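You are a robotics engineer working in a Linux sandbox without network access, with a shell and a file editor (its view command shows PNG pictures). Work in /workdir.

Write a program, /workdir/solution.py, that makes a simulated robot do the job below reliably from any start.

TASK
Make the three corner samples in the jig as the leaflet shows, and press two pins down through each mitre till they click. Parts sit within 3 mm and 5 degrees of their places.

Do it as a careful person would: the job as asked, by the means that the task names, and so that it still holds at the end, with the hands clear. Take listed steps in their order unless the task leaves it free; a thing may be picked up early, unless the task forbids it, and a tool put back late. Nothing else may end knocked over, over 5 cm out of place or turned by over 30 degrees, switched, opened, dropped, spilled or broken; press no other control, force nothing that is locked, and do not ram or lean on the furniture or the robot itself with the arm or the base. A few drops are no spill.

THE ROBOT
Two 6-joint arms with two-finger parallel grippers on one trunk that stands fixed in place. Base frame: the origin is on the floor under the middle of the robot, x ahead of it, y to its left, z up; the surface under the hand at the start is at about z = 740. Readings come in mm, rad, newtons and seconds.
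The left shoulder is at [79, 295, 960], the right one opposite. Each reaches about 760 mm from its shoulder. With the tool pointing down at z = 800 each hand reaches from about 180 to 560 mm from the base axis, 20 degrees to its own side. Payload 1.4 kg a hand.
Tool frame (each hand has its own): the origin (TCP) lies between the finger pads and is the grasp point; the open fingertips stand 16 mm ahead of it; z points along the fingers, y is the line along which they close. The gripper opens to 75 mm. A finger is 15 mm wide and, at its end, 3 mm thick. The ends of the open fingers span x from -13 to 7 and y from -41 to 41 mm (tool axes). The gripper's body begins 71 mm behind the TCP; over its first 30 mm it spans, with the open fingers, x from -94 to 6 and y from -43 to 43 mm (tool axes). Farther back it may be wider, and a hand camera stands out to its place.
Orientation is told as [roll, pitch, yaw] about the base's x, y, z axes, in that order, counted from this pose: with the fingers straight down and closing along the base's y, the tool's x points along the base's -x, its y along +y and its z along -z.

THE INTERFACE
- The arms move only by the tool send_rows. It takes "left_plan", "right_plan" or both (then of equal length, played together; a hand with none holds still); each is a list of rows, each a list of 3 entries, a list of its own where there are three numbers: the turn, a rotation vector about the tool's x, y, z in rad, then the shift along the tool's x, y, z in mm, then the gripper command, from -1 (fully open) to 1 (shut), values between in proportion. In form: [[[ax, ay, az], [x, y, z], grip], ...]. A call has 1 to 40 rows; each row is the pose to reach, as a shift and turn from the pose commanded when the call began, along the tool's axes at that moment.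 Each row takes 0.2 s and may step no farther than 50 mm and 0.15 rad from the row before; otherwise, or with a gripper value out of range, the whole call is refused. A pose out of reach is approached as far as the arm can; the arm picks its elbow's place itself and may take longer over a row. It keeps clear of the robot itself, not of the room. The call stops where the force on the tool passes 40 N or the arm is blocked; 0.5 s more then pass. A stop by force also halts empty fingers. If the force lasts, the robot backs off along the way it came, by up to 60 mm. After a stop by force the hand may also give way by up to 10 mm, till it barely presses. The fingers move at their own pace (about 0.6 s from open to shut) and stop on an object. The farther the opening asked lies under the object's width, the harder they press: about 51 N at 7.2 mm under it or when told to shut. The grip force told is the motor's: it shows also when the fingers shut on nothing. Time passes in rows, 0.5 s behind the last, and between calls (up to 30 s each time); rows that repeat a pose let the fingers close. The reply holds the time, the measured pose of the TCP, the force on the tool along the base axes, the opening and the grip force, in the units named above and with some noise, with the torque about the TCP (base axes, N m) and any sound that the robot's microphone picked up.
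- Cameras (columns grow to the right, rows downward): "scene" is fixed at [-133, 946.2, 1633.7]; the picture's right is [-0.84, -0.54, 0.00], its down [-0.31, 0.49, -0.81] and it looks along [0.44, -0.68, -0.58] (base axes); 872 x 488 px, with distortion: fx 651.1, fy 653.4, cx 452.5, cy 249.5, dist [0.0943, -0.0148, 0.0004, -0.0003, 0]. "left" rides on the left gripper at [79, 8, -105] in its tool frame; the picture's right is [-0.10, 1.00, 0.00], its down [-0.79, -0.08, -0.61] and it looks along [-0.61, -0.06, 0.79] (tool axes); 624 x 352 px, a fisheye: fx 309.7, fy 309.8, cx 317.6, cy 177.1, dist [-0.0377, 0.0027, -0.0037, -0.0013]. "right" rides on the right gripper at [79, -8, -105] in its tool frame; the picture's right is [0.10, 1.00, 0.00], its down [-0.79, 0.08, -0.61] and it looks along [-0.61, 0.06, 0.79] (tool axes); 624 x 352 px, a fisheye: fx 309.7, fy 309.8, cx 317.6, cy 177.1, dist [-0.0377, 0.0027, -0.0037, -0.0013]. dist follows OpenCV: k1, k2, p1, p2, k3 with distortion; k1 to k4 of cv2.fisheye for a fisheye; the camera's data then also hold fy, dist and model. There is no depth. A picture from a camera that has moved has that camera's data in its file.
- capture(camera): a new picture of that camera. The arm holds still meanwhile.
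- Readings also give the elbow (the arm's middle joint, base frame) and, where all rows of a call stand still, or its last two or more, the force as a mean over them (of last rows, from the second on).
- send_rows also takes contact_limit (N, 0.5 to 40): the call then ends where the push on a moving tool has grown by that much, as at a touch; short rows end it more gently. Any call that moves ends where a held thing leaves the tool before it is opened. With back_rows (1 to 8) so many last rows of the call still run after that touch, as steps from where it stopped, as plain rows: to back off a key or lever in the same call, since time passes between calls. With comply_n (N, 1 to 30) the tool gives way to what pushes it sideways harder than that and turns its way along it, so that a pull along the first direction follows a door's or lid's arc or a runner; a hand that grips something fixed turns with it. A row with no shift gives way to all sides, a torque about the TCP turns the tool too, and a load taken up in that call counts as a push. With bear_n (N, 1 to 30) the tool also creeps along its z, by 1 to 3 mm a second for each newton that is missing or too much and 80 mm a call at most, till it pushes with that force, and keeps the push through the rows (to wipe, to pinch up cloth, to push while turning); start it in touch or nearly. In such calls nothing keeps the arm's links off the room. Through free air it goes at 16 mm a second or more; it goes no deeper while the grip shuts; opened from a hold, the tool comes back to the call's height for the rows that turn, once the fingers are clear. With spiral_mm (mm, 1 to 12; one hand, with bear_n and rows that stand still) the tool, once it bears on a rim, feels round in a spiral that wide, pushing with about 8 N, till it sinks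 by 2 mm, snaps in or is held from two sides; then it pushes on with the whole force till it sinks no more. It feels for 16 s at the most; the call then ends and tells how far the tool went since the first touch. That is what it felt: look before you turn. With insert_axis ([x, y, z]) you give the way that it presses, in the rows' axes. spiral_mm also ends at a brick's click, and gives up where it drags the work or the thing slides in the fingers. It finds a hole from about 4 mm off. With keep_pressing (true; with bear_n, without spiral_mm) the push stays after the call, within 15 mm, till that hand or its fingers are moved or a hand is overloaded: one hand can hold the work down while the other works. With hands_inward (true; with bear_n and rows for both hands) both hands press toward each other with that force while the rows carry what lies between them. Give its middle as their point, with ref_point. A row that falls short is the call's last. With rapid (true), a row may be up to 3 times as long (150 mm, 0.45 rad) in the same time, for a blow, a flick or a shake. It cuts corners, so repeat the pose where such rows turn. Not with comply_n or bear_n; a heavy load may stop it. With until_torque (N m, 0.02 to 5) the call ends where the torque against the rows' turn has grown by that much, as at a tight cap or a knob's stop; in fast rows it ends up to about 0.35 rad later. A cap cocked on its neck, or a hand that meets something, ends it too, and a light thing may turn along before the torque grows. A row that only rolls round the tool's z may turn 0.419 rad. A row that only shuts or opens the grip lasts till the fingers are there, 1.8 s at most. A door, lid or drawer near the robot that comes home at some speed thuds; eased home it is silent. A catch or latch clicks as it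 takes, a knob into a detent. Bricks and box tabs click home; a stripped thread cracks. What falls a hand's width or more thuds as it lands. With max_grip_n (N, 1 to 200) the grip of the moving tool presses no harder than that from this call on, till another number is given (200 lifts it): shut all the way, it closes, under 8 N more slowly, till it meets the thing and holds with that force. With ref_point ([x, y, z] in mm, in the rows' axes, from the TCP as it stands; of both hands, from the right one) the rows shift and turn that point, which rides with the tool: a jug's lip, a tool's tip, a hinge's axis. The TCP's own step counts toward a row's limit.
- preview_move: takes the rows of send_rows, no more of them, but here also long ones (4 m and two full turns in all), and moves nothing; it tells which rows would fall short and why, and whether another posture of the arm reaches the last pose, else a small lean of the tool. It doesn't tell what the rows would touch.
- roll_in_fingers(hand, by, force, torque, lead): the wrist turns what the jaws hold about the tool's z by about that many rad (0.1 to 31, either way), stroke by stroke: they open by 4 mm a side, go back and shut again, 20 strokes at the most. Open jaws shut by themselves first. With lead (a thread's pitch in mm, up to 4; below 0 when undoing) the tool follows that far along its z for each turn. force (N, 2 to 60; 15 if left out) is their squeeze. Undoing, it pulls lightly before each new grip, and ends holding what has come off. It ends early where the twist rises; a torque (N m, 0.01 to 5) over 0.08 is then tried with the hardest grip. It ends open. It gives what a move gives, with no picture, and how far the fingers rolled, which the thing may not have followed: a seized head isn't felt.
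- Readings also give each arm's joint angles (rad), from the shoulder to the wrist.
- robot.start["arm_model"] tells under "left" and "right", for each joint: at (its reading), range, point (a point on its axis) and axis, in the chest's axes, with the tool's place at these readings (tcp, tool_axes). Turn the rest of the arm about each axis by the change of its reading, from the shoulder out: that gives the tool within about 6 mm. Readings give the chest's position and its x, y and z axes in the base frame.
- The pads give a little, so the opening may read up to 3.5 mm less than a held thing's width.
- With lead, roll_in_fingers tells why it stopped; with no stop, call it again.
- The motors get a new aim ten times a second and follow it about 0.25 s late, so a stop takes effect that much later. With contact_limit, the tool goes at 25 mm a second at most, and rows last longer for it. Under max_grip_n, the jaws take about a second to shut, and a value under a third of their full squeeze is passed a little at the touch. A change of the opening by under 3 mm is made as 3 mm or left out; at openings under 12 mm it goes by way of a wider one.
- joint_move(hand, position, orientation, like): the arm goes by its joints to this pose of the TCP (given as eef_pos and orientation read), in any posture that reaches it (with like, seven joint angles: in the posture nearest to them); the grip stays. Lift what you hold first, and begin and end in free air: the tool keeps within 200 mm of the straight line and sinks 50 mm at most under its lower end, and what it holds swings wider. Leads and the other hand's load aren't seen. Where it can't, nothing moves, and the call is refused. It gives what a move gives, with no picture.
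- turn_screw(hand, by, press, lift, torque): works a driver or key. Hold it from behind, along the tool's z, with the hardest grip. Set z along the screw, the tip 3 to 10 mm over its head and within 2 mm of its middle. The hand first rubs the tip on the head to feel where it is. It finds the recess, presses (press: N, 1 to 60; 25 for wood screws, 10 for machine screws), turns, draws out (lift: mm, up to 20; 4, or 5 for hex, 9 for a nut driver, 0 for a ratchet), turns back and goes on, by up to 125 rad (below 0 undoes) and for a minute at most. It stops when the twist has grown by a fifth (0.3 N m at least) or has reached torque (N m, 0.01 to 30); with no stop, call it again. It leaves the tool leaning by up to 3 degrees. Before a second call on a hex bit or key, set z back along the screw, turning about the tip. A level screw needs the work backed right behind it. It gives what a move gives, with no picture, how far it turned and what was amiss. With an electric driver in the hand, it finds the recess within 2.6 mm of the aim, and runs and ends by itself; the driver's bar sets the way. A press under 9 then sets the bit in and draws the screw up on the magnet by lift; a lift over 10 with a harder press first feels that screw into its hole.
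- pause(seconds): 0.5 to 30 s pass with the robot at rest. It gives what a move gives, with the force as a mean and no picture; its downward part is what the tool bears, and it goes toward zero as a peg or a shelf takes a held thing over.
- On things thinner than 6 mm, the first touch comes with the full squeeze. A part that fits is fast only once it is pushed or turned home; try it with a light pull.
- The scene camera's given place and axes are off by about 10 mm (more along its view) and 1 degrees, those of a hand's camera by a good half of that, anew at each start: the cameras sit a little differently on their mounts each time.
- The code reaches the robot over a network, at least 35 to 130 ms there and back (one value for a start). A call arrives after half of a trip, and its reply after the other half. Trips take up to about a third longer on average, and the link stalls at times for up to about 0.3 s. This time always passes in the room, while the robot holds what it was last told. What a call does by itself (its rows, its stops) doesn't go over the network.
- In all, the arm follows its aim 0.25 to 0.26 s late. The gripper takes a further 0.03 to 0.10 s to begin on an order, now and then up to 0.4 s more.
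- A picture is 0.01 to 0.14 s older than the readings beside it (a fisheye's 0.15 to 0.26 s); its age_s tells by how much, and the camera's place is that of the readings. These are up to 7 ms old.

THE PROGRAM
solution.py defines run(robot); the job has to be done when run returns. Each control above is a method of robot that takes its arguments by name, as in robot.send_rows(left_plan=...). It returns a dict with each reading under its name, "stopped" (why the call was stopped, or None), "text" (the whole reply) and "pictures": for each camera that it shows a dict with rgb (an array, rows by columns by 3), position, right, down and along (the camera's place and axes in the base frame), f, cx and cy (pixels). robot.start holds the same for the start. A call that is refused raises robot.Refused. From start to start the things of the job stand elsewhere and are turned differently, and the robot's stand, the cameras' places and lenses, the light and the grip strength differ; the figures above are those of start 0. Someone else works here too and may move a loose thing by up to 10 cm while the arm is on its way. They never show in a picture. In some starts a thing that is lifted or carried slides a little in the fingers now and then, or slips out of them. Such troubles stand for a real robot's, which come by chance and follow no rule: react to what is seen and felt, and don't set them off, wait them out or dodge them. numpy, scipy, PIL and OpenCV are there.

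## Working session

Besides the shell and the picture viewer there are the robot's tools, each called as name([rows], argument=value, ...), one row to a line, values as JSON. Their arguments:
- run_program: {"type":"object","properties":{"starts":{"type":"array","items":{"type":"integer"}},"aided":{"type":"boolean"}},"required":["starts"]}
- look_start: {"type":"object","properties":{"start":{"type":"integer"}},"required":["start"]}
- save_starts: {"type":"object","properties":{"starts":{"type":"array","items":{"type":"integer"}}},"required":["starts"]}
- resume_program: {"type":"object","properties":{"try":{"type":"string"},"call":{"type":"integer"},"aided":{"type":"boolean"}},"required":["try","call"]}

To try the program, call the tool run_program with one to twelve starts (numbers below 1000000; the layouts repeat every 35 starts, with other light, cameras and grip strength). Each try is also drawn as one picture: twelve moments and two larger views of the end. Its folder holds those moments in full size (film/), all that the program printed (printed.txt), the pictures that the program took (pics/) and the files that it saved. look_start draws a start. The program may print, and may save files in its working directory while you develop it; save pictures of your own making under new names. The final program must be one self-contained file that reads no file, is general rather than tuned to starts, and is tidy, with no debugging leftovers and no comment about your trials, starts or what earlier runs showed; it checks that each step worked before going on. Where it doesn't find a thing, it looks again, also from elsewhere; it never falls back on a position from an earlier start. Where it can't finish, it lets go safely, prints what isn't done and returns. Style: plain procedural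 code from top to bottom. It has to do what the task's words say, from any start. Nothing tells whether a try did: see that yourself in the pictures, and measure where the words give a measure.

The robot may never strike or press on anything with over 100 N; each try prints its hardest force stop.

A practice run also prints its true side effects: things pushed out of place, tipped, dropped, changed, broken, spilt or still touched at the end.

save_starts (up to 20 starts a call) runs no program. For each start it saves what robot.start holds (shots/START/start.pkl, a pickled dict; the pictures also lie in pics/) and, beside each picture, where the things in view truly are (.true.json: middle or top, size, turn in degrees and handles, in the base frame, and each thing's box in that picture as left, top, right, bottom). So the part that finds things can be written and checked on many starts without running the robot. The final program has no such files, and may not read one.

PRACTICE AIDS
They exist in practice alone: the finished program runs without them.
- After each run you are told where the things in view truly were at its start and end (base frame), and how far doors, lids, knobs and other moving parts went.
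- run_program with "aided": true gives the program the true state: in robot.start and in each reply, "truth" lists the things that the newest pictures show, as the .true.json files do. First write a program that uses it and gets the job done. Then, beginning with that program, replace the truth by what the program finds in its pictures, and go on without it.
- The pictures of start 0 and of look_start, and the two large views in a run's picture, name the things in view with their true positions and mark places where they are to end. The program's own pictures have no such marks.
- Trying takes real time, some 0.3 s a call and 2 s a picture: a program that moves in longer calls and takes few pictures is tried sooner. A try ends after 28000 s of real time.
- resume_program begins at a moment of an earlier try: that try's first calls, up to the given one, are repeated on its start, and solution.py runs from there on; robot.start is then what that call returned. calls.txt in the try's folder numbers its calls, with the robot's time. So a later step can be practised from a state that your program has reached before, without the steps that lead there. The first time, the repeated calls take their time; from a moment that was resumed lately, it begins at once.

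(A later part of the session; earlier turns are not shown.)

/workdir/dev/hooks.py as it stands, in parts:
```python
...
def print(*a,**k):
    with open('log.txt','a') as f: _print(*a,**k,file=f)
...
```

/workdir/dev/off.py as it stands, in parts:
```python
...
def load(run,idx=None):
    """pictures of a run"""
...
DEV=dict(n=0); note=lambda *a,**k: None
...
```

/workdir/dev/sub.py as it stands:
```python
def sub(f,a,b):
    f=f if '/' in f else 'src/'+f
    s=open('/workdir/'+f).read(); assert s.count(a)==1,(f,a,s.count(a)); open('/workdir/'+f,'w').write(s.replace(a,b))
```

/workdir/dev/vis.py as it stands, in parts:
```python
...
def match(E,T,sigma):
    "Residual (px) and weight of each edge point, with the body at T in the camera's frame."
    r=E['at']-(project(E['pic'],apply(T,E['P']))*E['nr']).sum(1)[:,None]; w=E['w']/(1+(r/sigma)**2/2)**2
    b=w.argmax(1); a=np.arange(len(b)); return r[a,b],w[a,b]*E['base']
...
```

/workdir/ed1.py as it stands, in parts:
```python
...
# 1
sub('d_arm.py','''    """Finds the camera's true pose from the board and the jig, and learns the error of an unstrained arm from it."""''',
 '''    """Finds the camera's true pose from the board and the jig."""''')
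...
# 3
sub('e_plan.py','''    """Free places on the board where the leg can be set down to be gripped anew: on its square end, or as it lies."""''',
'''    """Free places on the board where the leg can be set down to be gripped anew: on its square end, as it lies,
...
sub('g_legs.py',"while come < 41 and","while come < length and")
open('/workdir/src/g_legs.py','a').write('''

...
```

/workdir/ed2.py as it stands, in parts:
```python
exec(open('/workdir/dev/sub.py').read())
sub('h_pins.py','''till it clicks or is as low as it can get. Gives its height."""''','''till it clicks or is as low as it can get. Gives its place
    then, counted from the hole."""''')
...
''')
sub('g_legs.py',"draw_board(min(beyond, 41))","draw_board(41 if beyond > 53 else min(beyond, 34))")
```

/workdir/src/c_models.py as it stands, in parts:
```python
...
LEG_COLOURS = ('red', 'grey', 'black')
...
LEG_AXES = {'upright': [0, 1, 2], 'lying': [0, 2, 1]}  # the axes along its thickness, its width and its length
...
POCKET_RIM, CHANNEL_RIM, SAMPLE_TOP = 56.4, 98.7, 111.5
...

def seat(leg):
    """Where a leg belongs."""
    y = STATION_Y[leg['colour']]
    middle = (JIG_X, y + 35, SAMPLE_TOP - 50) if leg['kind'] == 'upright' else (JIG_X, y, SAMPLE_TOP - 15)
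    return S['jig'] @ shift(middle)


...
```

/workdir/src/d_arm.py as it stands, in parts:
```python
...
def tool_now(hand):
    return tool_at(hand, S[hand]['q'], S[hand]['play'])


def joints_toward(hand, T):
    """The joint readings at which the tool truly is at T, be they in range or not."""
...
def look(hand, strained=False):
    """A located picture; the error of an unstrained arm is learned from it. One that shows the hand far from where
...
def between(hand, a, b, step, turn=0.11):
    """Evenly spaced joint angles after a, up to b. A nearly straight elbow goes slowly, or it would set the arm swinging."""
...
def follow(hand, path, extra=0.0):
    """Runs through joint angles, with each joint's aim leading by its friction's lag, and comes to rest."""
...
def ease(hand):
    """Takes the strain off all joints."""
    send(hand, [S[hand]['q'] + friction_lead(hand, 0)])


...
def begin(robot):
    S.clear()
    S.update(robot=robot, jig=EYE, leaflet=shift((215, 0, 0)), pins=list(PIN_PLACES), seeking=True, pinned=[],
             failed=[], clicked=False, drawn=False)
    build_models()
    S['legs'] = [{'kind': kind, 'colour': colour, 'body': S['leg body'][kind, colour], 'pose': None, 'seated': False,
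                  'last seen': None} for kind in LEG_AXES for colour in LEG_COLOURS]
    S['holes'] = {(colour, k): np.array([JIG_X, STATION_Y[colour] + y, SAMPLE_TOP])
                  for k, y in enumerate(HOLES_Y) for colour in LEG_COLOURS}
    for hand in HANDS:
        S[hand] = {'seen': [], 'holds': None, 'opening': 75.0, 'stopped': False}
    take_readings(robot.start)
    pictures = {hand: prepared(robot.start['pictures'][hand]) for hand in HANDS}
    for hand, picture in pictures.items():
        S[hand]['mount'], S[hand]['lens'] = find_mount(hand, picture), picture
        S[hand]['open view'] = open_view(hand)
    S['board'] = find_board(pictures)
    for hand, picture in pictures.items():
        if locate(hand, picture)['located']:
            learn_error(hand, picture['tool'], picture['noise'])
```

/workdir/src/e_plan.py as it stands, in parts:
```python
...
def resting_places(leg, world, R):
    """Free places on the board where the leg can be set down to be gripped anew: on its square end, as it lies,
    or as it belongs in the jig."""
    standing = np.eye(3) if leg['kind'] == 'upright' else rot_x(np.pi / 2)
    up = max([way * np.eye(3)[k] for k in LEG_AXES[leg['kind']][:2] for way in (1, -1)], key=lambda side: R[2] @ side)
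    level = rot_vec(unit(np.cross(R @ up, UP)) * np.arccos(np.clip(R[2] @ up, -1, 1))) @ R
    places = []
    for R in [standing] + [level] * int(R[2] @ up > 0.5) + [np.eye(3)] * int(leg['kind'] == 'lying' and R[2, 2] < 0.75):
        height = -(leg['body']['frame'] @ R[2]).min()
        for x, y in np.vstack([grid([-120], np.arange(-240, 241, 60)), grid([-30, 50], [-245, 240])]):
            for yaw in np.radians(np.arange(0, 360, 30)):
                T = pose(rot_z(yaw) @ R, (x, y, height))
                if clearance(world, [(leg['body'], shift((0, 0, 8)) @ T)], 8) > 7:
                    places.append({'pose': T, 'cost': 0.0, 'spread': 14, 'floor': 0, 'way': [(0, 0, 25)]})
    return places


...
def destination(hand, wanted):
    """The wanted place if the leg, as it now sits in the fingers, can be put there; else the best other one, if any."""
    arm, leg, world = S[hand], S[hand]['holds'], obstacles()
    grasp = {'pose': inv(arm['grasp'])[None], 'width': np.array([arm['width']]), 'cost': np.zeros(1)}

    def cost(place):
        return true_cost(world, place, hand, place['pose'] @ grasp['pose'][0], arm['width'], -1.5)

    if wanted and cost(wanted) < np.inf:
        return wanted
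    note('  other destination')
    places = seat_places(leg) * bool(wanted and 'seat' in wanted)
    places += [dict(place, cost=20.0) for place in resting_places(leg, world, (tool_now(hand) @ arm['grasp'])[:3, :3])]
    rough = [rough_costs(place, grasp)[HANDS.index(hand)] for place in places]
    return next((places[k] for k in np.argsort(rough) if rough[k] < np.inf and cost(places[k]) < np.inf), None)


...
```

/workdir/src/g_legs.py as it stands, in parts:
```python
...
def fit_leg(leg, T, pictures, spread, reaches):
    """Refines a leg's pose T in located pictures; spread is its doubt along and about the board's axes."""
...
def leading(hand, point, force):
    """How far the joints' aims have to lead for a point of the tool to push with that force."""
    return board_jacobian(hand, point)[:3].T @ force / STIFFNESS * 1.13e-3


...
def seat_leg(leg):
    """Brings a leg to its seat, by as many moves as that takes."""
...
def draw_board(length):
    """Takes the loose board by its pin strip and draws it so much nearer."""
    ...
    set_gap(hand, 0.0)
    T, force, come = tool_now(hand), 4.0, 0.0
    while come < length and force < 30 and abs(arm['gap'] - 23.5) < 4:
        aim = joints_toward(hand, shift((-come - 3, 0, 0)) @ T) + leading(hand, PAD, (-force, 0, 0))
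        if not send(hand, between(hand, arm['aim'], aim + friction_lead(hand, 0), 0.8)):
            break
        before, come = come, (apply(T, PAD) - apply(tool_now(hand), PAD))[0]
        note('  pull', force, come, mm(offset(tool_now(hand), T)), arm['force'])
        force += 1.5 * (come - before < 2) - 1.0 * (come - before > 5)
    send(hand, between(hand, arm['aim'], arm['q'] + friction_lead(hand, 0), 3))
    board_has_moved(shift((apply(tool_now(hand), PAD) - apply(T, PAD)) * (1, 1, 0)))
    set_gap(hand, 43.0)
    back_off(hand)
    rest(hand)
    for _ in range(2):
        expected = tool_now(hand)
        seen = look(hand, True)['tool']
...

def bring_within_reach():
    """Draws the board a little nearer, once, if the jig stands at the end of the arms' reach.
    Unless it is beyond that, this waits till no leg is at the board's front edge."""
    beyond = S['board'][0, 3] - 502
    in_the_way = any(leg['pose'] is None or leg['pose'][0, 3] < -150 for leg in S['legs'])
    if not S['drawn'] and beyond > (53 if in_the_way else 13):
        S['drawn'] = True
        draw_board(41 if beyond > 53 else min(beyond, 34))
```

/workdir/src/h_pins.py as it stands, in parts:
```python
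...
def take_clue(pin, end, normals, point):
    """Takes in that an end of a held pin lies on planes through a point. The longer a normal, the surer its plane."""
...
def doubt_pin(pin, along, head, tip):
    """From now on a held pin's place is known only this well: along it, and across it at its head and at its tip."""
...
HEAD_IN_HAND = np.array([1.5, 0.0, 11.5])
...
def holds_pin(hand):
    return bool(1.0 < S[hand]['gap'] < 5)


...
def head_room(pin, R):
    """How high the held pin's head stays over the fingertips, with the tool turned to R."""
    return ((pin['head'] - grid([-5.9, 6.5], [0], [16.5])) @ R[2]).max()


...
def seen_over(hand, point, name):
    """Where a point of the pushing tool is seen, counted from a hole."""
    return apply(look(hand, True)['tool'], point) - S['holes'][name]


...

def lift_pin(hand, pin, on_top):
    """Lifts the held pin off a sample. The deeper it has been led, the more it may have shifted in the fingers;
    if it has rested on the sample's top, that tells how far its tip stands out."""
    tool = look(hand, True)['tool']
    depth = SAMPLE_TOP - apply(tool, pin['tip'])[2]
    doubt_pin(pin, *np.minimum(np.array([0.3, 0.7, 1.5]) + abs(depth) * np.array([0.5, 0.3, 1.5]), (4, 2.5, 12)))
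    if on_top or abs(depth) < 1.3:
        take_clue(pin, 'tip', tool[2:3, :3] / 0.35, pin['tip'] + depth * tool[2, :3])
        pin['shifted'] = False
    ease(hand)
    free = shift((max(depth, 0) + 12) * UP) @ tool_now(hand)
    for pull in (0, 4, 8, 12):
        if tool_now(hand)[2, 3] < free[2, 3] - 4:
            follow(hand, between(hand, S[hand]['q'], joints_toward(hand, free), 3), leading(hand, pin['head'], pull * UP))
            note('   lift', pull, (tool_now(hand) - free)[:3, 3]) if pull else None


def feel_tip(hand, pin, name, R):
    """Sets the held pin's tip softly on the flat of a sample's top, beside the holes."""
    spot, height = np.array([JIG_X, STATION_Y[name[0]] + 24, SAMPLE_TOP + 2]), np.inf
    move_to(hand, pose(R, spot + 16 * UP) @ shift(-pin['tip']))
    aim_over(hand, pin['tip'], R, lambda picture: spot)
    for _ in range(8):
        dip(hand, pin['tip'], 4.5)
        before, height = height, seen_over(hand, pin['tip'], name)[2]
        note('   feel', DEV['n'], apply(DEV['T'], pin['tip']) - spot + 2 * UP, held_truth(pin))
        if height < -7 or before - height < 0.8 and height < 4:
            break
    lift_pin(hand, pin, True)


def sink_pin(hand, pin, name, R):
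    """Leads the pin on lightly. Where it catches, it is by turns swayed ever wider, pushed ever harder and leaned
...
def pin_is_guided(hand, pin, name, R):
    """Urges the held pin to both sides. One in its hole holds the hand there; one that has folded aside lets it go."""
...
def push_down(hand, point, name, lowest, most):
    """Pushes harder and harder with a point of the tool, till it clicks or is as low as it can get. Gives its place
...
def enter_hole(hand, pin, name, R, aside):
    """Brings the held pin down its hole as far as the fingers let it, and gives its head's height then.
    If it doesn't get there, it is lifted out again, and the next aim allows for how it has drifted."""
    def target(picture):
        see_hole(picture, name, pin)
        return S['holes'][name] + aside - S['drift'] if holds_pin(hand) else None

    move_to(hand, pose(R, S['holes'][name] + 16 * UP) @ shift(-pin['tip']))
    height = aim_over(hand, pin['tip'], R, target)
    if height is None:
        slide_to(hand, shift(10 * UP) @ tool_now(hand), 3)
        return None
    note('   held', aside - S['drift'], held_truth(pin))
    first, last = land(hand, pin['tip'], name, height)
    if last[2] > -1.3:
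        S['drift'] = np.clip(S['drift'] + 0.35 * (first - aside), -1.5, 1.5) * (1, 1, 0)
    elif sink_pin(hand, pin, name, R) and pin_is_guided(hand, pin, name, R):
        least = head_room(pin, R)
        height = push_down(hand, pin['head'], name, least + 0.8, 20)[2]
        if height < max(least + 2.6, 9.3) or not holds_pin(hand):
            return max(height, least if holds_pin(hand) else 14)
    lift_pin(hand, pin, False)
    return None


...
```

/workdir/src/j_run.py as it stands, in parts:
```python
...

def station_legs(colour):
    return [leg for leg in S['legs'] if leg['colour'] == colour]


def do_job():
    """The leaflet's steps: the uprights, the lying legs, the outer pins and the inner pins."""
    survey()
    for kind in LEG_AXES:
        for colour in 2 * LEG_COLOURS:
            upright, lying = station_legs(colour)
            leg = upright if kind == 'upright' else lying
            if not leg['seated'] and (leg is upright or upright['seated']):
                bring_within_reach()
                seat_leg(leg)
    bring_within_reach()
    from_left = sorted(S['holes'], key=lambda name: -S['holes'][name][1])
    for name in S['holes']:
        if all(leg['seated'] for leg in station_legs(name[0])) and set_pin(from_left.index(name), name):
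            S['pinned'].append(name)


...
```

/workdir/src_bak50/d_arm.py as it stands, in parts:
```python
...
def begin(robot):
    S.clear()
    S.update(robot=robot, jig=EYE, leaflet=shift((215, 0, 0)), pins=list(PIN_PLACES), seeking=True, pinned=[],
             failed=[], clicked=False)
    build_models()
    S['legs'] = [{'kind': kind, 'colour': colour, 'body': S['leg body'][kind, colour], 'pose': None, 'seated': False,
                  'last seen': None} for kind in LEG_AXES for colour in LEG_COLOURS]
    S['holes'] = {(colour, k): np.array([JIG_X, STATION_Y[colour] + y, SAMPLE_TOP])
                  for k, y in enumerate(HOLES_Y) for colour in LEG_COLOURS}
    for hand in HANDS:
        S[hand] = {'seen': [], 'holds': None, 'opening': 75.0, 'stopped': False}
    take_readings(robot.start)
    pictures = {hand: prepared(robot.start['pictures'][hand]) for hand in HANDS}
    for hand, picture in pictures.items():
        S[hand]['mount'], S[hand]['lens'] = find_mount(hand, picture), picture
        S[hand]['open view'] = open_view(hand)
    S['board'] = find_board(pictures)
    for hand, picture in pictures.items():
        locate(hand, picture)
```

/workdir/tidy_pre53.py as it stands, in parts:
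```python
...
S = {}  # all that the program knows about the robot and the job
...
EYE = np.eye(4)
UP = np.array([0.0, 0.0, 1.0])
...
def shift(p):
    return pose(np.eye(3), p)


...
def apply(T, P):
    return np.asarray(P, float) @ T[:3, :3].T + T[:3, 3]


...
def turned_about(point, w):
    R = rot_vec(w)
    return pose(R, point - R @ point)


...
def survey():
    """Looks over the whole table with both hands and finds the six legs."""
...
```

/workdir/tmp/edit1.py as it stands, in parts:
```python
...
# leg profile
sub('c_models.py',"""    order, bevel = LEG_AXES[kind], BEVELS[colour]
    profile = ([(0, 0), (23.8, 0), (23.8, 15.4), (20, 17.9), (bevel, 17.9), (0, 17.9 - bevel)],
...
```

```bash
cd /workdir; cat > ed3.py <<'E'
exec(open('/workdir/dev/sub.py').read())
s=open('src/h_pins.py').read(); a=s.index('def lift_pin('); b=s.index('def feel_tip(')
s=s[:a]+'''def sample_rise(name, picture):
    """How far a sample's lying leg has been raised at its holes, be it level or by that end alone."""
    leg = station_legs(name[0])[1]
    guesses = [shift(rise * UP) @ seat(leg) for rise in (0, 4, 8)]
    guesses += [seat(leg) @ turned_about((0, -50, -15), (turn, 0, 0)) for turn in (0.045, 0.09)]
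    fits = [fit_leg(leg, guess, [picture], (0.3, 0.5, 1.2, 0.015, 0.015, 0.008), (5, 3)) for guess in guesses]
    best = max(fits, key=lambda fit: fit['score'] + 0.04 * (fit is fits[0]))
    note('   rise', DEV['n'], np.array([fit['score'] for fit in fits]), '%.1f' % (apply(best['pose'], (0, 40, 15))[2] - SAMPLE_TOP), legtruth(None, leg))
    return apply(best['pose'], (0, 40, 15))[2] - SAMPLE_TOP


def lift_pin(hand, pin, name, on_top):
    """Lifts the held pin off a sample, and tells whether it came free; a sample that comes along is set down again.

    The deeper the pin has been led, the more it may have shifted in the fingers; if it has rested on the sample's top,
    that tells how far its tip stands out.
    """
    tool = look(hand, True)['tool']
    depth = SAMPLE_TOP - apply(tool, pin['tip'])[2]
    doubt_pin(pin, *np.minimum(np.array([0.3, 0.7, 1.5]) + abs(depth) * np.array([0.5, 0.3, 1.5]), (4, 2.5, 12)))
    if on_top or abs(depth) < 1.3:
        take_clue(pin, 'tip', tool[2:3, :3] / 0.35, pin['tip'] + depth * tool[2, :3])
        pin['shifted'] = False
    ease(hand)
    start, deep = tool_now(hand), depth > 4 and not on_top
    for rise in np.arange(8, depth + 18, 7) if deep else [max(depth, 0) + 12]:
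        free = shift(rise * UP) @ start
        for pull in (0, 4, 8, 12):
            if tool_now(hand)[2, 3] < free[2, 3] - 4:
                follow(hand, between(hand, S[hand]['q'], joints_toward(hand, free), 3), leading(hand, pin['head'], pull * UP))
                note('   lift', pull, (tool_now(hand) - free)[:3, 3]) if pull else None
        if deep and sample_rise(name, look(hand, True)) > 3.5:
            follow(hand, between(hand, S[hand]['q'], joints_toward(hand, start), 2), leading(hand, pin['head'], -UP))
            return False
    return True


'''+s[b:]
open('src/h_pins.py','w').write(s)
sub('h_pins.py',"    lift_pin(hand, pin, True)","    lift_pin(hand, pin, name, True)")
sub('h_pins.py','''    elif sink_pin(hand, pin, name, R) and pin_is_guided(hand, pin, name, R):
        least = head_room(pin, R)
        height = push_down(hand, pin['head'], name, least + 0.8, 20)[2]
        if height < max(least + 2.6, 9.3) or not holds_pin(hand):
            return max(height, least if holds_pin(hand) else 14)
    lift_pin(hand, pin, False)
    return None
''','''    for stuck in (False, True):
        if last[2] <= -1.3 and sink_pin(hand, pin, name, R) and (stuck or pin_is_guided(hand, pin, name, R)):
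            least = head_room(pin, R)
            height = push_down(hand, pin['head'], name, least + 0.8, 20)[2]
            if height < max(least + 2.6, 9.3) or not holds_pin(hand):
                return max(height, least if holds_pin(hand) else 14)
        if lift_pin(hand, pin, name, False):
            return None
    return max(seen_over(hand, pin['head'], name)[2], head_room(pin, R))
''')
sub('h_pins.py','''    If it doesn't get there, it is lifted out again, and the next aim allows for how it has drifted."""''',
'''    If it doesn't get there, it is lifted out again, unless it is stuck; the next aim allows for how it has drifted."""''')
sub('e_plan.py',"places.append({'pose': T, 'cost': 0.0, 'spread': 14,","places.append({'pose': T, 'cost': float(on_lip), 'spread': 14,")
sub('e_plan.py','''        height = -(leg['body']['frame'] @ R[2]).min()
''','''        height, on_lip = -(leg['body']['frame'] @ R[2]).min(), R[2, LEG_AXES[leg['kind']][1]] > 0.9
''')
sub('e_plan.py','''    or as it belongs in the jig."""''','''    or as it belongs in the jig. On its narrow lip it may topple."""''')
sub('e_plan.py',"dict(place, cost=20.0)","dict(place, cost=place['cost'] + 20)")
s=open('src/g_legs.py').read(); open('src/g_legs.py','w').write(s[:s.index('\n\ndef bring_within_reach')])
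sub('g_legs.py',"force += 1.5 * (come - before < 2) - 1.0 * (come - before > 5)","force += (1.5 if come < 7 else 0.7) * (come - before < 2) - 1.0 * (come - before > 5)")
sub('d_arm.py',"clicked=False, drawn=False)","clicked=False)")
s=open('src/j_run.py').read(); a=s.index('def station_legs'); b=s.index('    from_left =')
s=s[:a]+'''EASY_REACH = 502  # the board's distance up to which the arms have bend to spare at the jig


def seat_legs():
    """Seats the uprights, and then the lying legs on them; each gets a second chance."""
    for kind in LEG_AXES:
        for colour in 2 * LEG_COLOURS:
            upright, lying = station_legs(colour)
            leg = upright if kind == 'upright' else lying
            if not leg['seated'] and (leg is upright or upright['seated']):
                seat_leg(leg)


def do_job():
    """The leaflet's steps: the uprights, the lying legs, the outer pins and the inner pins.

    A far board is drawn nearer. That may topple loose legs, so it waits for the pins where the legs can do without.
    """
    survey()
    beyond = S['board'][0, 3] - EASY_REACH
    if beyond < 53:
        seat_legs()
    if beyond > 13:
        draw_board(min(beyond, 34) if beyond < 53 else 42)
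    seat_legs()
'''+s[b:]
open('src/j_run.py','w').write(s)
sub('c_models.py','''def seat(leg):''','''def station_legs(colour):
    return [leg for leg in S['legs'] if leg['colour'] == colour]


def seat(leg):''')
E
python ed3.py; tail -c 200 src/g_legs.py; cat > t157.py <<'E'
exec(open('/workdir/dev/off.py').read())
import re
def legtruth(*a): return ''
res=[]
for run in sorted(glob.glob('runs/053*'))[int(sys.argv[1])::2]:
    L=open(run+'/log.txt').read().split('\n'); name=None; todo=[]
    for l in L:
        m=re.match(r"pin \('(\w+)', (\d)",l)
        if m: name=(m[1],int(m[2]))
        m=re.match(r'\s+after (\d+)',l)
        if m: todo+=[(name,int(m[1])-k) for k in (2,7,11)]
    out=[]
    for name,n in todo:
        p=load(run[5:],[n])[0]
        for l,(k,c,T) in zip(S['legs'],p['d']['legs']): l['pose']=T
        if not 8<apply(p['tool'],HEAD_IN_HAND)[2]-SAMPLE_TOP+4<45 or apply(p['tool'],HEAD_IN_HAND)[0]<40: continue
        r=[sample_rise(name,dict(p,pose=X@p['pose'])) for X in (EYE,shift(7*UP),turned_about(apply(seat(station_legs(name[0])[1]),(0,-50,-15)),(0.075,0,0)))]
        res.append(r)
        if r[0]>2 or min(r[1:])<4.5: print(run[5:],name,n,np.round(r,1))
print(len(res),np.percentile(res,[0,5,50,95,100],axis=0))
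E
python t157.py 0 > tmp/a.txt & python t157.py 1 > tmp/b.txt; wait; cat tmp/a.txt tmp/b.txt
```

```text
, offset(expected, seen)[5] * UP)
        change = shift((expected - seen)[:3, 3] * (1, 1, 0)) @ change
        note('  moved', mm(untwist(change)), S['board'][:3, 3])
        board_has_moved(change)
105 [[-1.36  5.55  4.54]
 [-0.53  6.4   5.92]
 [ 0.02  7.04  6.67]
 [ 0.49  7.48  7.23]
 [ 1.1   8.1   7.75]]
108 [[-0.78  6.05  5.67]
 [-0.65  6.44  5.89]
 [ 0.    6.95  6.64]
 [ 0.51  7.4   7.14]
 [ 0.87  7.79  7.61]]
```

```bash
cd /workdir && ls && mkdir -p src_bak55 && cp src/* src_bak55/ && wc -l src/* && cat build.py && cat exp/e25.py
```

```text
L
build.py
cz.py
dev
ed1.py
ed2.py
ed3.py
exp
k0.py
k1.py
k2.py
k3.py
lg
lst.py
mont.py
mp.py
ov.py
oz.py
pics
pl.py
pl2.py
pv
pz.py
runs
sheet.py
sheet2.py
shots
solution.py
src
src_bak24
src_bak25
src_bak31
src_bak33
src_bak34
src_bak37
src_bak39
src_bak40
src_bak41
src_bak42
src_bak43
src_bak44
src_bak45
src_bak50
src_bak53
src_bak54
start0
t1.py
t10.py
t100.py
t101.py
t102.py
t103.py
t104.py
t105.py
t106.py
t107.py
t108.py
t109.py
t11.py
t110.py
t111.py
t112.py
t12.py
t120.py
t121.py
t122.py
t123.py
t124.py
t125.py
t126.py
t127.py
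t128.py
t129.py
t13.py
t130.py
t131.py
t132.py
t150.py
t151.py
t152.py
t153.py
t154.py
t155.py
t156.py
t157.py
t2.py
t20.py
t21.py
t22.py
t23.py
t24.py
t25.py
t26.py
t27.py
t28.py
t29.py
t3.py
t30.py
t31.py
t32.py
t4.py
t40.py
t41.py
t42.py
t5.py
t50.py
t51.py
t52.py
t53.py
t54.py
t55.py
t56.py
t57.py
t58.py
t59.py
t6.py
t60.py
t61.py
t62.py
t63.py
t64.py
t65.py
t66.py
t67.py
t68.py
t69.py
t7.py
t70.py
t71.py
t72.py
t73.py
t74.py
t75.py
t76.py
t77.py
t78.py
t79.py
t8.py
t80.py
t81.py
t82.py
t83.py
t84.py
t85.py
t86.py
t87.py
t88.py
t89.py
t9.py
t90.py
t91.py
t92.py
t93.py
t94.py
t95.py
t96.py
t97.py
t98.py
t99.py
tg.py
tidy_054.py
tidy_pre53.py
tmp
tr.py
up.py
v
zz.py
   167 src/a_geom.py
   209 src/b_vision.py
   110 src/c_models.py
   382 src/d_arm.py
   369 src/e_plan.py
   350 src/f_find.py
   307 src/g_legs.py
   426 src/h_pins.py
   378 src/i_loose.py
    57 src/j_run.py
  2755 total
import sys,glob
# build.py [experiment.py]  -> solution.py
parts=sorted(glob.glob('/workdir/src/*.py')); s=''.join(open(f).read() for f in parts)
if len(sys.argv)>1:
    s="import os\nos.environ['OMP_NUM_THREADS']=os.environ['OPENBLAS_NUM_THREADS']='1'\n"+s+'\n'+open('/workdir/dev/hooks.py').read()+'\n'+open(sys.argv[1]).read()
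else:
    s=''.join(l for l in s.splitlines(True) if not l.lstrip().startswith('note('))
open('/workdir/solution.py','w').write(s); compile(s,'solution.py','exec')
_run=run
def run(robot):
    start_dev(robot); t=time.time()
    try: _run(robot)
    except TimeoutError: _print('TIME CAP')
    except Exception:
        import traceback; _print('CRASH',traceback.format_exc()[-500:])
    finally:
        save_state(); save_sends(); _print('seated',[int(l['seated']) for l in S['legs']],'pinned',len(S['pinned']),'t %.0f'%S['reply']['clock'],'pics',DEV['n'],'cpu %.0f real %.0f'%(time.process_time(),time.time()-t))
        if 'broken off' in open('log.txt').read(): _print('BROKEN OFF')
DEV['cap']=2300
```

```bash
cd /workdir && cat src/h_pins.py
```

```text
# ---------------------------------------------------------------- seeing the pins

def summit(scores):
    """The place of the highest score, to a fraction of a cell, and that score."""
    i, j = np.array(np.unravel_index(scores[1:-1, 1:-1].argmax(), np.array(scores.shape) - 2)) + 1
    trios = scores[i - 1:i + 2, j], scores[i, j - 1:j + 2]
    return np.array([i, j]) + [np.clip((a - c) / min(a - 2 * b + c, -1e-6) / 2, -0.5, 0.5) for a, b, c in trios], scores[i, j]


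def tip_scores(picture, centre, along):
    """How well a thin bar that runs along a direction ends at each half pixel about centre."""
    v, u = np.meshgrid(np.arange(-24, 24.1, 0.5), np.arange(-18, 18.1, 0.5), indexing='ij')
    uv = centre + v[..., None] * along + u[..., None] * [along[1], -along[0]]
    patch = sample(picture['soft'], uv)
    stands_out = norm((patch - median_filter(patch, (1, 23, 1))) @ (np.eye(3) * 2 - 1 / 3))
    material = cast(seen_from(picture['pose'], world_items()) + picture['own'], pixel_rays(picture, uv.reshape(-1, 2)))[2]
    seen = cv2.erode((material == MATERIAL['blue']).reshape(u.shape).astype(np.uint8), np.ones((5, 13), np.uint8)) * 1.0
    v, u = np.meshgrid(np.arange(-9, 9.1, 0.5), np.arange(-4.5, 4.6, 0.5), indexing='ij')
    bar, flanks = np.exp(-(u / 1.5) ** 2), (np.abs(u) > 2.4) * 1.0
    end, shaft, beyond, beside = [correlate(stands_out * seen, w) / (correlate(seen, w) + 0.1 * w.sum()) for w in (
        bar * (v < 0) * (v > -3.1), bar * (v < 0), bar * (v > 0) * (v < 3.1), flanks * (v < 3))]
    scores = np.minimum(end, 1.3 * shaft) - beyond + 0.5 * (np.minimum(shaft, 1.3 * end) - 2 * beside)
    return (scores * cv2.erode(seen, np.ones((9, 1), np.uint8)))[20:-20, 18:-18]


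def take_clue(pin, end, normals, point):
    """Takes in that an end of a held pin lies on planes through a point. The longer a normal, the surer its plane."""
    def misfit(ends):
        return np.r_[pin['clues'] @ np.r_[ends, -1], 10 * (norm(ends[3:] - ends[:3]) - PIN_LENGTH)]

    pin['clues'] = np.vstack([pin['clues'], np.c_[normals * (end == 'head'), normals * (end == 'tip'), normals @ point]])
    pin['head'], pin['tip'] = least_squares(misfit, np.r_[pin['head'], pin['tip']]).x.reshape(2, 3)


def doubt_pin(pin, along, head, tip):
    """From now on a held pin's place is known only this well: along it, and across it at its head and at its tip."""
    shank, pin['clues'] = unit(pin['tip'] - pin['head']), np.zeros((0, 7))
    axes = np.array([shank, np.cross(shank, (0, 1, 0)), (0, 1, 0)])
    take_clue(pin, 'head', axes / [[along], [head], [0.05]], pin['head'])
    take_clue(pin, 'tip', axes[1:] / tip, pin['tip'])
    pin['shifted'] = along > 1


def across_sight(hand, point):
    """Two directions square to the camera's line of sight to a point of the tool, the first one along the pads."""
    ray = unit(point - S[hand]['mount'][:3, 3])
    down = unit(np.cross((0, 1, 0), ray))
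    return np.array([down, np.cross(ray, down)])


def see_head(hand, pin, picture):
    """Measures the held pin's head, where it ends the sliver of the board's blue that shows between the fingers."""
    def blue_at(points):
        return sample(picture['soft'], project(picture, apply(view, points))) @ (-1, 0, 1)

    view = inv(S[hand]['mount'])
    slit = pin['head'] + np.arange(-12, 7.1, 0.25)[:, None] * across_sight(hand, pin['head'])[0]
    blue = blue_at(slit[:, None] + grid([0], np.arange(-1, 1.1, 0.25), [0])).mean(1)
    blue /= max(np.median(blue_at(grid([-2, 0, 2, 4], [-6, -4, 4, 6], [28.0, 32.0]))), 10)
    behind = cast(seen_from(picture['pose'], world_items()), unit(apply(view, slit)))[2] == MATERIAL['blue']
    drop = np.convolve(blue, np.sign(np.arange(-6, 7)) / 6, 'same') * (np.convolve(behind, np.ones(17), 'same') == 17)
    note('    head', DEV['n'], drop.argmax() / 4 - 12, '%.2f' % drop.max())
    if drop.max() > 0.15:
        rim = slit[drop.argmax()]
        down = across_sight(hand, rim)[:1]
        take_clue(pin, 'head', down / 0.25, rim + 2 * down[0] * norm(np.cross(down[0], unit(pin['tip'] - pin['head']))))


def see_tip(hand, pin, picture):
    """Measures the held pin's tip against the blue of the board. Tells whether it was seen."""
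    view, shank = inv(S[hand]['mount']), unit(pin['tip'] - pin['head'])
    end = apply(view, pin['tip'] - shank)  # the very point is too thin to show
    centre = project(picture, end)
    along = unit(centre - project(picture, apply(view, pin['head'])))
    place, score = summit(tip_scores(picture, centre, along))
    note('    tip', DEV['n'], place / 2 - [14, 9], '%.0f' % score)
    if score > 16:
        pixel = centre + (place / 2 - [14, 9]) @ [along, [along[1], -along[0]]]
        tip = apply(inv(view), pixel_rays(picture, pixel[None])[0] * norm(end)) + shank
        take_clue(pin, 'tip', across_sight(hand, tip) / 0.2, tip)
    return score > 16


def see_hole(picture, name, pin):
    """Measures a hole in a sample's top, unless the hand or the pin hides it."""
    view, hole = inv(picture['pose']), S['holes'][name]
    shank = project(picture, apply(view @ picture['tool'], np.linspace(pin['head'], pin['tip'], 20)))
    hidden = cast(picture['own'], unit(apply(view, hole + grid([-2.5, 2.5], [-2.5, 2.5], [0]))))[1].max() >= 0
    if hidden or norm(shank - project(picture, apply(view, hole))).min() < 6.5:
        return
    patch = sample(picture['soft'], project(picture, apply(view, hole + grid(*[np.arange(-4, 4.1, 0.25)] * 2, [0]))))
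    odd = (norm(patch - np.median(patch, 0)) / norm(np.median(patch, 0))).reshape(33, 33)
    place, strength = summit((cv2.GaussianBlur(odd, (0, 0), 2.5) - cv2.GaussianBlur(odd, (0, 0), 7))[8:-8, 8:-8])
    if strength > 0.06 and np.abs(place - 8).max() < 7.4:
        S['holes'][name] = hole + np.r_[place * 0.25 - 2, 0] * min(strength / 0.2, 0.85)
    note('    hole', DEV['n'], place * 0.25 - 2, '%.2f' % strength, (S['holes'][name] - [JIG_X, STATION_Y[name[0]] + HOLES_Y[name[1]], 0])[:2])


# ---------------------------------------------------------------- handling the pins

HEAD_IN_HAND = np.array([1.5, 0.0, 11.5])
SHOULDER = np.eye(6)[1]
BENT_ELBOW = 0.6  # a straighter elbow comes to rest too far off its aim for fine work
PIN_SEARCH = [(0, 0), (0, 0), (-0.6, 0), (0.9, 0), (0, 1), (0, -1), (0, 0), (-1.6, 0), (-0.9, 1), (-0.9, -1), (1, 1), (1, -1),
              (1.8, 0), (0, 0), (0, 0), (0, 0)]
PRESS_SEARCH = [-1.2, -2.2, -0.2, -1.2, -3.2, 0.8, -1.7, -0.7, -2.7, 1.8]
PIN_PATIENCE = 1500  # seconds
CORRIDOR_X = -16.0  # midway between the strip and the jig
INSPECT_X = -118.0  # in front of the strip, where the pin mirrors the table and not the board


def pin_yaw(world, hand, head, pitch, heights):
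    """The least cost, and its yaw, for a pitched tool that has a pin's head at these heights over a place."""
    towards, best = head - apply(inv(S['board']), (60, 300 * SIDE[hand], 0)), (np.inf, 0.0)
    for turn in (0, 0.3, -0.3, 0.6, -0.6, 1.0, -1.0):
        yaw = np.arctan2(towards[1], towards[0]) + turn
        T = tool_pose(head, yaw, pitch) @ shift(-HEAD_IN_HAND)
        way = [joints_for(hand, shift(height * UP) @ T) for height in heights]
        if any(q is None for q in way):
            continue
        cost = 0.3 * turn ** 2 + 0.3 * yaw ** 2 + max(posture_cost(q) + 20 * max(BENT_ELBOW + 0.3 - q[2], 0) ** 2 for q in way)
        if cost < best[0] and clearance(world, hand_solids(shift(min(heights) * UP) @ T, 12)) > 0.5:
            best = cost, yaw
    return best


def plan_pin(k, name):
    """The hand and its pitch for a pin and a hole, with its yaw at each of them. None if no hand reaches both."""
    world, least, plan = obstacles(), np.inf, None
    for pitch in np.arange(0, 1.01, 0.1):
        lean_cost = 4 * pitch ** 2 + 20 * max(pitch - 0.6, 0) ** 2
        for hand in HANDS if lean_cost < least else ():
            cost, yaw = pin_yaw(world, hand, S['holes'][name] + PIN_LENGTH * UP, pitch, (-14, 16))
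            pick_cost, pick_yaw = pin_yaw(world, hand, S['pins'][k], pitch, (0, 30))
            if lean_cost + cost + 0.4 * pick_cost < least:
                least, plan = lean_cost + cost + 0.4 * pick_cost, (hand, pitch, pick_yaw, yaw)
    return plan


def holds_pin(hand):
    return bool(1.0 < S[hand]['gap'] < 5)


def take_pin(hand, top, yaw, pitch, tries):
    """Draws up a standing pin by its head, gripping so much lower at each try. Gives it in the tool's frame, or None."""
    T = tool_pose(top, yaw, pitch) @ shift(-HEAD_IN_HAND)
    for lower in tries:
        S[hand]['opening'] = 14.0
        move_to(hand, shift(30 * UP) @ T)
        look(hand)
        slide_to(hand, T)
        for _ in range(2):
            settle(hand, shift(-lower * UP) @ T, HEAD_IN_HAND, (0.8, 0.8, 0.02), 6)
            tool = look(hand)['tool']
        head, tip = apply(inv(tool), [top, top - PIN_LENGTH * UP]) * [1, 0, 1]
        set_gap(hand, 0.0)
        if not holds_pin(hand):
            set_gap(hand, 14.0)
        slide_to(hand, shift(22 * UP) @ T, 5)
        note('  take', top[1].round(), 'gap', S[hand]['gap'], apply(inv(tool), top))
        if holds_pin(hand):
            pin = {'head': head, 'tip': tip}
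            doubt_pin(pin, 0.4, 0.8, 1.4)
            return pin
    return None


def inspect_pin(hand, pin, y, yaw):
    """Holds the pin before the board's blue and measures both its ends. Tells whether its tip showed."""
    middle, world = (pin['head'] + pin['tip']) / 2, obstacles()
    for pitch, aside in ((0.15, 30), (0, 0), (-0.12, 60), (0.3, 70), (-0.25, 20)):
        R = tool_pose(UP, yaw, pitch)[:3, :3]
        ray = R @ unit(middle - S[hand]['mount'][:3, 3])
        T = pose(R, (INSPECT_X, y + aside * SIDE[hand], 0) - 60 * ray) @ shift(-middle)
        if holds_pin(hand) and clearance(world, hand_solids(T, 3), 14) == 14 and move_to(hand, T):
            picture = look(hand)
            see_head(hand, pin, picture)
            if holds_pin(hand) and see_tip(hand, pin, picture):
                return True
    return False


def head_room(pin, R):
    """How high the held pin's head stays over the fingertips, with the tool turned to R."""
    return ((pin['head'] - grid([-5.9, 6.5], [0], [16.5])) @ R[2]).max()


def upright_turn(hand, pin, name, yaw, pitch):
    """The tool's turn that stands the held pin upright over its hole, as nearly as the arm allows."""
    x, y, z = unit(pin['tip'] - pin['head'])
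    for part in (1, 0.7, 0.35, 0):
        roll = np.clip(y, -0.05, 0.05) - np.arcsin(y)
        R = rot_z(yaw) @ rot_x(part * roll) @ rot_y(-pitch - part * np.clip(np.arctan2(x, z) - pitch, -0.35, 0.35)) @ DOWN
        way = [joints_for(hand, pose(R, S['holes'][name] + height * UP) @ shift(-pin['head'])) for height in (7, 41)]
        if all(q is not None and q[2] > BENT_ELBOW for q in way):
            break
    return R


def shoulder_fall(hand, point):
    """The way that a point of the tool rises with the shoulder, for each mm of height, and the mm that it sinks per rad."""
    rate = board_jacobian(hand, point)[:3, 1]
    return rate / rate[2], -rate[2]


def aim_over(hand, point, R, target):
    """Holds a point of the tool where the shoulder alone will bring it down on a place, which target tells from each
    picture. Gives its height over that place, or None."""
    for attempt in range(10):
        picture = look(hand)
        goal, place, slope = target(picture), apply(picture['tool'], point), shoulder_fall(hand, point)[0]
        if goal is None:
            break
        miss = goal + 4.5 * slope - place
        across = (miss - slope * miss[2])[:2]
        if norm(across) < 0.4 + 0.08 * attempt and abs(miss[2]) < 2.5:
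            note('   aimed', attempt, DEV['n'], across, pin_truth(DEV['hole']))
            return place[2] - goal[2]
        settle(hand, pose(R, apply(tool_now(hand), point) + miss) @ shift(-point), point, (0.35, 1.8, 0.06), 5, slope)
        rest(hand)
    note('   aimed X', DEV['n'], [0, 0])
    return None


def dip(hand, point, depth):
    """Lowers a point of the tool softly, by the shoulder alone."""
    start = S[hand]['q'] + friction_lead(hand, SHOULDER)
    parts = np.linspace(0, depth, int(depth / 1.5) + 2)
    send(hand, [start + SHOULDER * part / shoulder_fall(hand, point)[1] for part in parts])


def seen_over(hand, point, name):
    """Where a point of the pushing tool is seen, counted from a hole."""
    return apply(look(hand, True)['tool'], point) - S['holes'][name]


def land(hand, point, name, height):
    """Lowers a point of the tool from a height over a hole till it rests or is well in.
    Gives where it is seen after the first dip and after the last."""
    places = []
    for _ in range(3):
        dip(hand, point, 4 + np.clip(height, 0, 9))
        places.append(seen_over(hand, point, name))
        note('   dip', DEV['n'], places[-1], S[hand]['force'], pin_truth(name))
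        before, height = height, places[-1][2]
        if height < -4 or height > before - 0.8:
            break
    return places[0], places[-1]


def sample_rise(name, picture):
    """How far a sample's lying leg has been raised at its holes, be it level or by that end alone."""
    leg = station_legs(name[0])[1]
    guesses = [shift(rise * UP) @ seat(leg) for rise in (0, 4, 8)]
    guesses += [seat(leg) @ turned_about((0, -50, -15), (turn, 0, 0)) for turn in (0.045, 0.09)]
    fits = [fit_leg(leg, guess, [picture], (0.3, 0.5, 1.2, 0.015, 0.015, 0.008), (5, 3)) for guess in guesses]
    best = max(fits, key=lambda fit: fit['score'] + 0.04 * (fit is fits[0]))
    note('   rise', DEV['n'], np.array([fit['score'] for fit in fits]), '%.1f' % (apply(best['pose'], (0, 40, 15))[2] - SAMPLE_TOP), legtruth(None, leg))
    return apply(best['pose'], (0, 40, 15))[2] - SAMPLE_TOP


def lift_pin(hand, pin, name, on_top):
    """Lifts the held pin off a sample, and tells whether it came free; a sample that comes along is set down again.

    The deeper the pin has been led, the more it may have shifted in the fingers; if it has rested on the sample's top,
    that tells how far its tip stands out.
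    """
    tool = look(hand, True)['tool']
    depth = SAMPLE_TOP - apply(tool, pin['tip'])[2]
    doubt_pin(pin, *np.minimum(np.array([0.3, 0.7, 1.5]) + abs(depth) * np.array([0.5, 0.3, 1.5]), (4, 2.5, 12)))
    if on_top or abs(depth) < 1.3:
        take_clue(pin, 'tip', tool[2:3, :3] / 0.35, pin['tip'] + depth * tool[2, :3])
        pin['shifted'] = False
    ease(hand)
    start, deep = tool_now(hand), depth > 4 and not on_top
    for rise in np.arange(8, depth + 18, 7) if deep else [max(depth, 0) + 12]:
        free = shift(rise * UP) @ start
        for pull in (0, 4, 8, 12):
            if tool_now(hand)[2, 3] < free[2, 3] - 4:
                follow(hand, between(hand, S[hand]['q'], joints_toward(hand, free), 3), leading(hand, pin['head'], pull * UP))
                note('   lift', pull, (tool_now(hand) - free)[:3, 3]) if pull else None
        if deep and sample_rise(name, look(hand, True)) > 3.5:
            follow(hand, between(hand, S[hand]['q'], joints_toward(hand, start), 2), leading(hand, pin['head'], -UP))
            return False
    return True


def feel_tip(hand, pin, name, R):
    """Sets the held pin's tip softly on the flat of a sample's top, beside the holes."""
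    spot, height = np.array([JIG_X, STATION_Y[name[0]] + 24, SAMPLE_TOP + 2]), np.inf
    move_to(hand, pose(R, spot + 16 * UP) @ shift(-pin['tip']))
    aim_over(hand, pin['tip'], R, lambda picture: spot)
    for _ in range(8):
        dip(hand, pin['tip'], 4.5)
        before, height = height, seen_over(hand, pin['tip'], name)[2]
        note('   feel', DEV['n'], apply(DEV['T'], pin['tip']) - spot + 2 * UP, held_truth(pin))
        if height < -7 or before - height < 0.8 and height < 4:
            break
    lift_pin(hand, pin, name, True)


def sink_pin(hand, pin, name, R):
    """Leads the pin on lightly. Where it catches, it is by turns swayed ever wider, pushed ever harder and leaned
    toward the corner. Tells whether it went halfway down."""
    T, height = pose(R, S['holes'][name]) @ shift(-pin['head']), seen_over(hand, pin['head'], name)[2]
    halfway = max(13.5, head_room(pin, R) + 2)
    for turn in range(24):
        if height < halfway or height > 20.5 and turn > 3 or not holds_pin(hand):
            break
        radius, force = min(0.3 + 0.4 * turn, 6.5), 1 if height > 20.5 else 2.5
        if turn % 2 and turn > 2 and height < 19:
            radius, force = 0, min(3.5 + 0.6 * turn, 12)
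        circle = [rot_z(1.9 * (turn + part)) @ (radius, 0, height - 2) for part in (0.5, 1)]
        if turn % 4 == 0 and turn > 2 and height < 19:
            circle = [(x, min(4 + turn / 4, 7), height - 2) for x in (0.7, -0.7)]
        follow(hand, [joints_toward(hand, shift(place) @ T) for place in circle], leading(hand, pin['head'], -force * UP))
        height = seen_over(hand, pin['head'], name)[2]
        note('   sink', turn, apply(DEV['T'], pin['head']) - S['holes'][name], S[hand]['force'], pin_truth(name))
    return height < halfway


def pin_is_guided(hand, pin, name, R):
    """Urges the held pin to both sides. One in its hole holds the hand there; one that has folded aside lets it go."""
    ease(hand)
    height = max(seen_over(hand, pin['head'], name)[2], head_room(pin, R) + 3)
    T, places = pose(R, S['holes'][name] + height * UP) @ shift(-pin['head']), []
    for aside in (5, -5):
        follow(hand, [joints_toward(hand, shift(0.5 * UP) @ T @ shift((0, aside, 0)))] * 2)
        places.append(seen_over(hand, pin['head'], name))
    note('   guided %.1f' % norm((places[0] - places[1])[:2]), places[1], pin_truth(name))
    settle(hand, T, pin['head'], (0.6, 2, 0.05), 4)
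    return norm((places[0] - places[1])[:2]) < 5.5 and norm((places[0] + places[1])[:2] / 2) < 3.5


def push_down(hand, point, name, lowest, most):
    """Pushes harder and harder with a point of the tool, till it clicks or is as low as it can get. Gives its place
    then, counted from the hole."""
    arm, lead, start = S[hand], leading(hand, point, -UP), tool_now(hand)
    q, top = joints_toward(hand, shift(-2 * UP) @ start), apply(start, point)[2] - SAMPLE_TOP
    for force in range(4, most + 1, 4):
        went = send(hand, between(hand, arm['aim'], q + lead * force, 6) + [q + lead * force])
        place = seen_over(hand, point, name)
        note('   push', force, apply(DEV['T'], point) - S['holes'][name], arm['force'], arm['gap'], pin_truth(name), extra())
        if S['clicked'] or place[2] < lowest or not went:
            break
    if went:
        send(hand, between(hand, arm['aim'], joints_toward(hand, shift((place[2] - top) * UP) @ start), 20))
    ease(hand)
    return place


def enter_hole(hand, pin, name, R, aside):
    """Brings the held pin down its hole as far as the fingers let it, and gives its head's height then.
    If it doesn't get there, it is lifted out again, unless it is stuck; the next aim allows for how it has drifted."""
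    def target(picture):
        see_hole(picture, name, pin)
        return S['holes'][name] + aside - S['drift'] if holds_pin(hand) else None

    move_to(hand, pose(R, S['holes'][name] + 16 * UP) @ shift(-pin['tip']))
    height = aim_over(hand, pin['tip'], R, target)
    if height is None:
        slide_to(hand, shift(10 * UP) @ tool_now(hand), 3)
        return None
    note('   held', aside - S['drift'], held_truth(pin))
    first, last = land(hand, pin['tip'], name, height)
    if last[2] > -1.3:
        S['drift'] = np.clip(S['drift'] + 0.35 * (first - aside), -1.5, 1.5) * (1, 1, 0)
    for stuck in (False, True):
        if last[2] <= -1.3 and sink_pin(hand, pin, name, R) and (stuck or pin_is_guided(hand, pin, name, R)):
            least = head_room(pin, R)
            height = push_down(hand, pin['head'], name, least + 0.8, 20)[2]
            if height < max(least + 2.6, 9.3) or not holds_pin(hand):
                return max(height, least if holds_pin(hand) else 14)
        if lift_pin(hand, pin, name, False):
            return None
    return max(seen_over(hand, pin['head'], name)[2], head_room(pin, R))


def press_pin(hand, name, height, R, aside):
    """Presses a pin that stands so high with the lowest edge of the shut fingertips, if that comes down over its head.
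    Tells whether the pin is home: it has clicked, or its head bears the hardest push right on the sample's top."""
    edge, home = np.array([np.clip(0.3 - 16 * R[2, 0], 0, 6), 0, 16]), False
    slide_to(hand, pose(R, S['holes'][name] + (height + 12) * UP) @ shift(-edge))
    set_gap(hand, 0.0)
    rest(hand)
    above = aim_over(hand, edge, R, lambda picture: S['holes'][name] + aside + height * UP)
    for _ in range(3 if above is not None else 0):
        dip(hand, edge, above + 2.5)
        place = seen_over(hand, edge, name)
        note('   dip', DEV['n'], place, S[hand]['force'], pin_truth(name))
        before, above = above, place[2] - height
        if above < 1 or before - above < 0.6:
            if norm((place - aside)[:2]) < 2.7:
                place = push_down(hand, edge, name, 0.6, 24)
                home = norm(place[:2]) < 2.2 and 0.75 < place[2] < 1.6
            break
    ease(hand)
    return home or S['clicked']


def drive_pin(hand, name, height, yaw, pitch):
    """Lets go of a pin that stands so high in its hole, and presses it home. Tells whether it got there."""
    note('   after', DEV['n'], height, pin_truth(name))
    set_gap(hand, 12.0)
    home = False
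    for aside in PRESS_SEARCH:
        slide_to(hand, shift(8 * UP) @ tool_now(hand))
        if home or S['clicked']:
            break
        home = press_pin(hand, name, height, tool_pose(UP, yaw, pitch)[:3, :3], rot_z(yaw) @ (aside, 0, 0))
        note('   pressed', DEV['n'], S['clicked'], home, pin_truth(name))
    slide_to(hand, shift(14 * UP) @ tool_now(hand))
    return home or S['clicked']


def lay_down_pin(hand, pin, y, yaw, pitch):
    """Lets go of a pin just over the board."""
    note('  LAY DOWN', pin['head'], pin['tip'])
    R = tool_pose(UP, yaw, pitch)[:3, :3]
    T = pose(R, (CORRIDOR_X, y, max((R @ (pin['head'] - pin['tip']))[2], head_room(pin, R)) + 1)) @ shift(-pin['head'])
    move_to(hand, shift(25 * UP) @ T)
    slide_to(hand, T)
    set_gap(hand, 14.0)
    slide_to(hand, shift(20 * UP) @ tool_now(hand))
```

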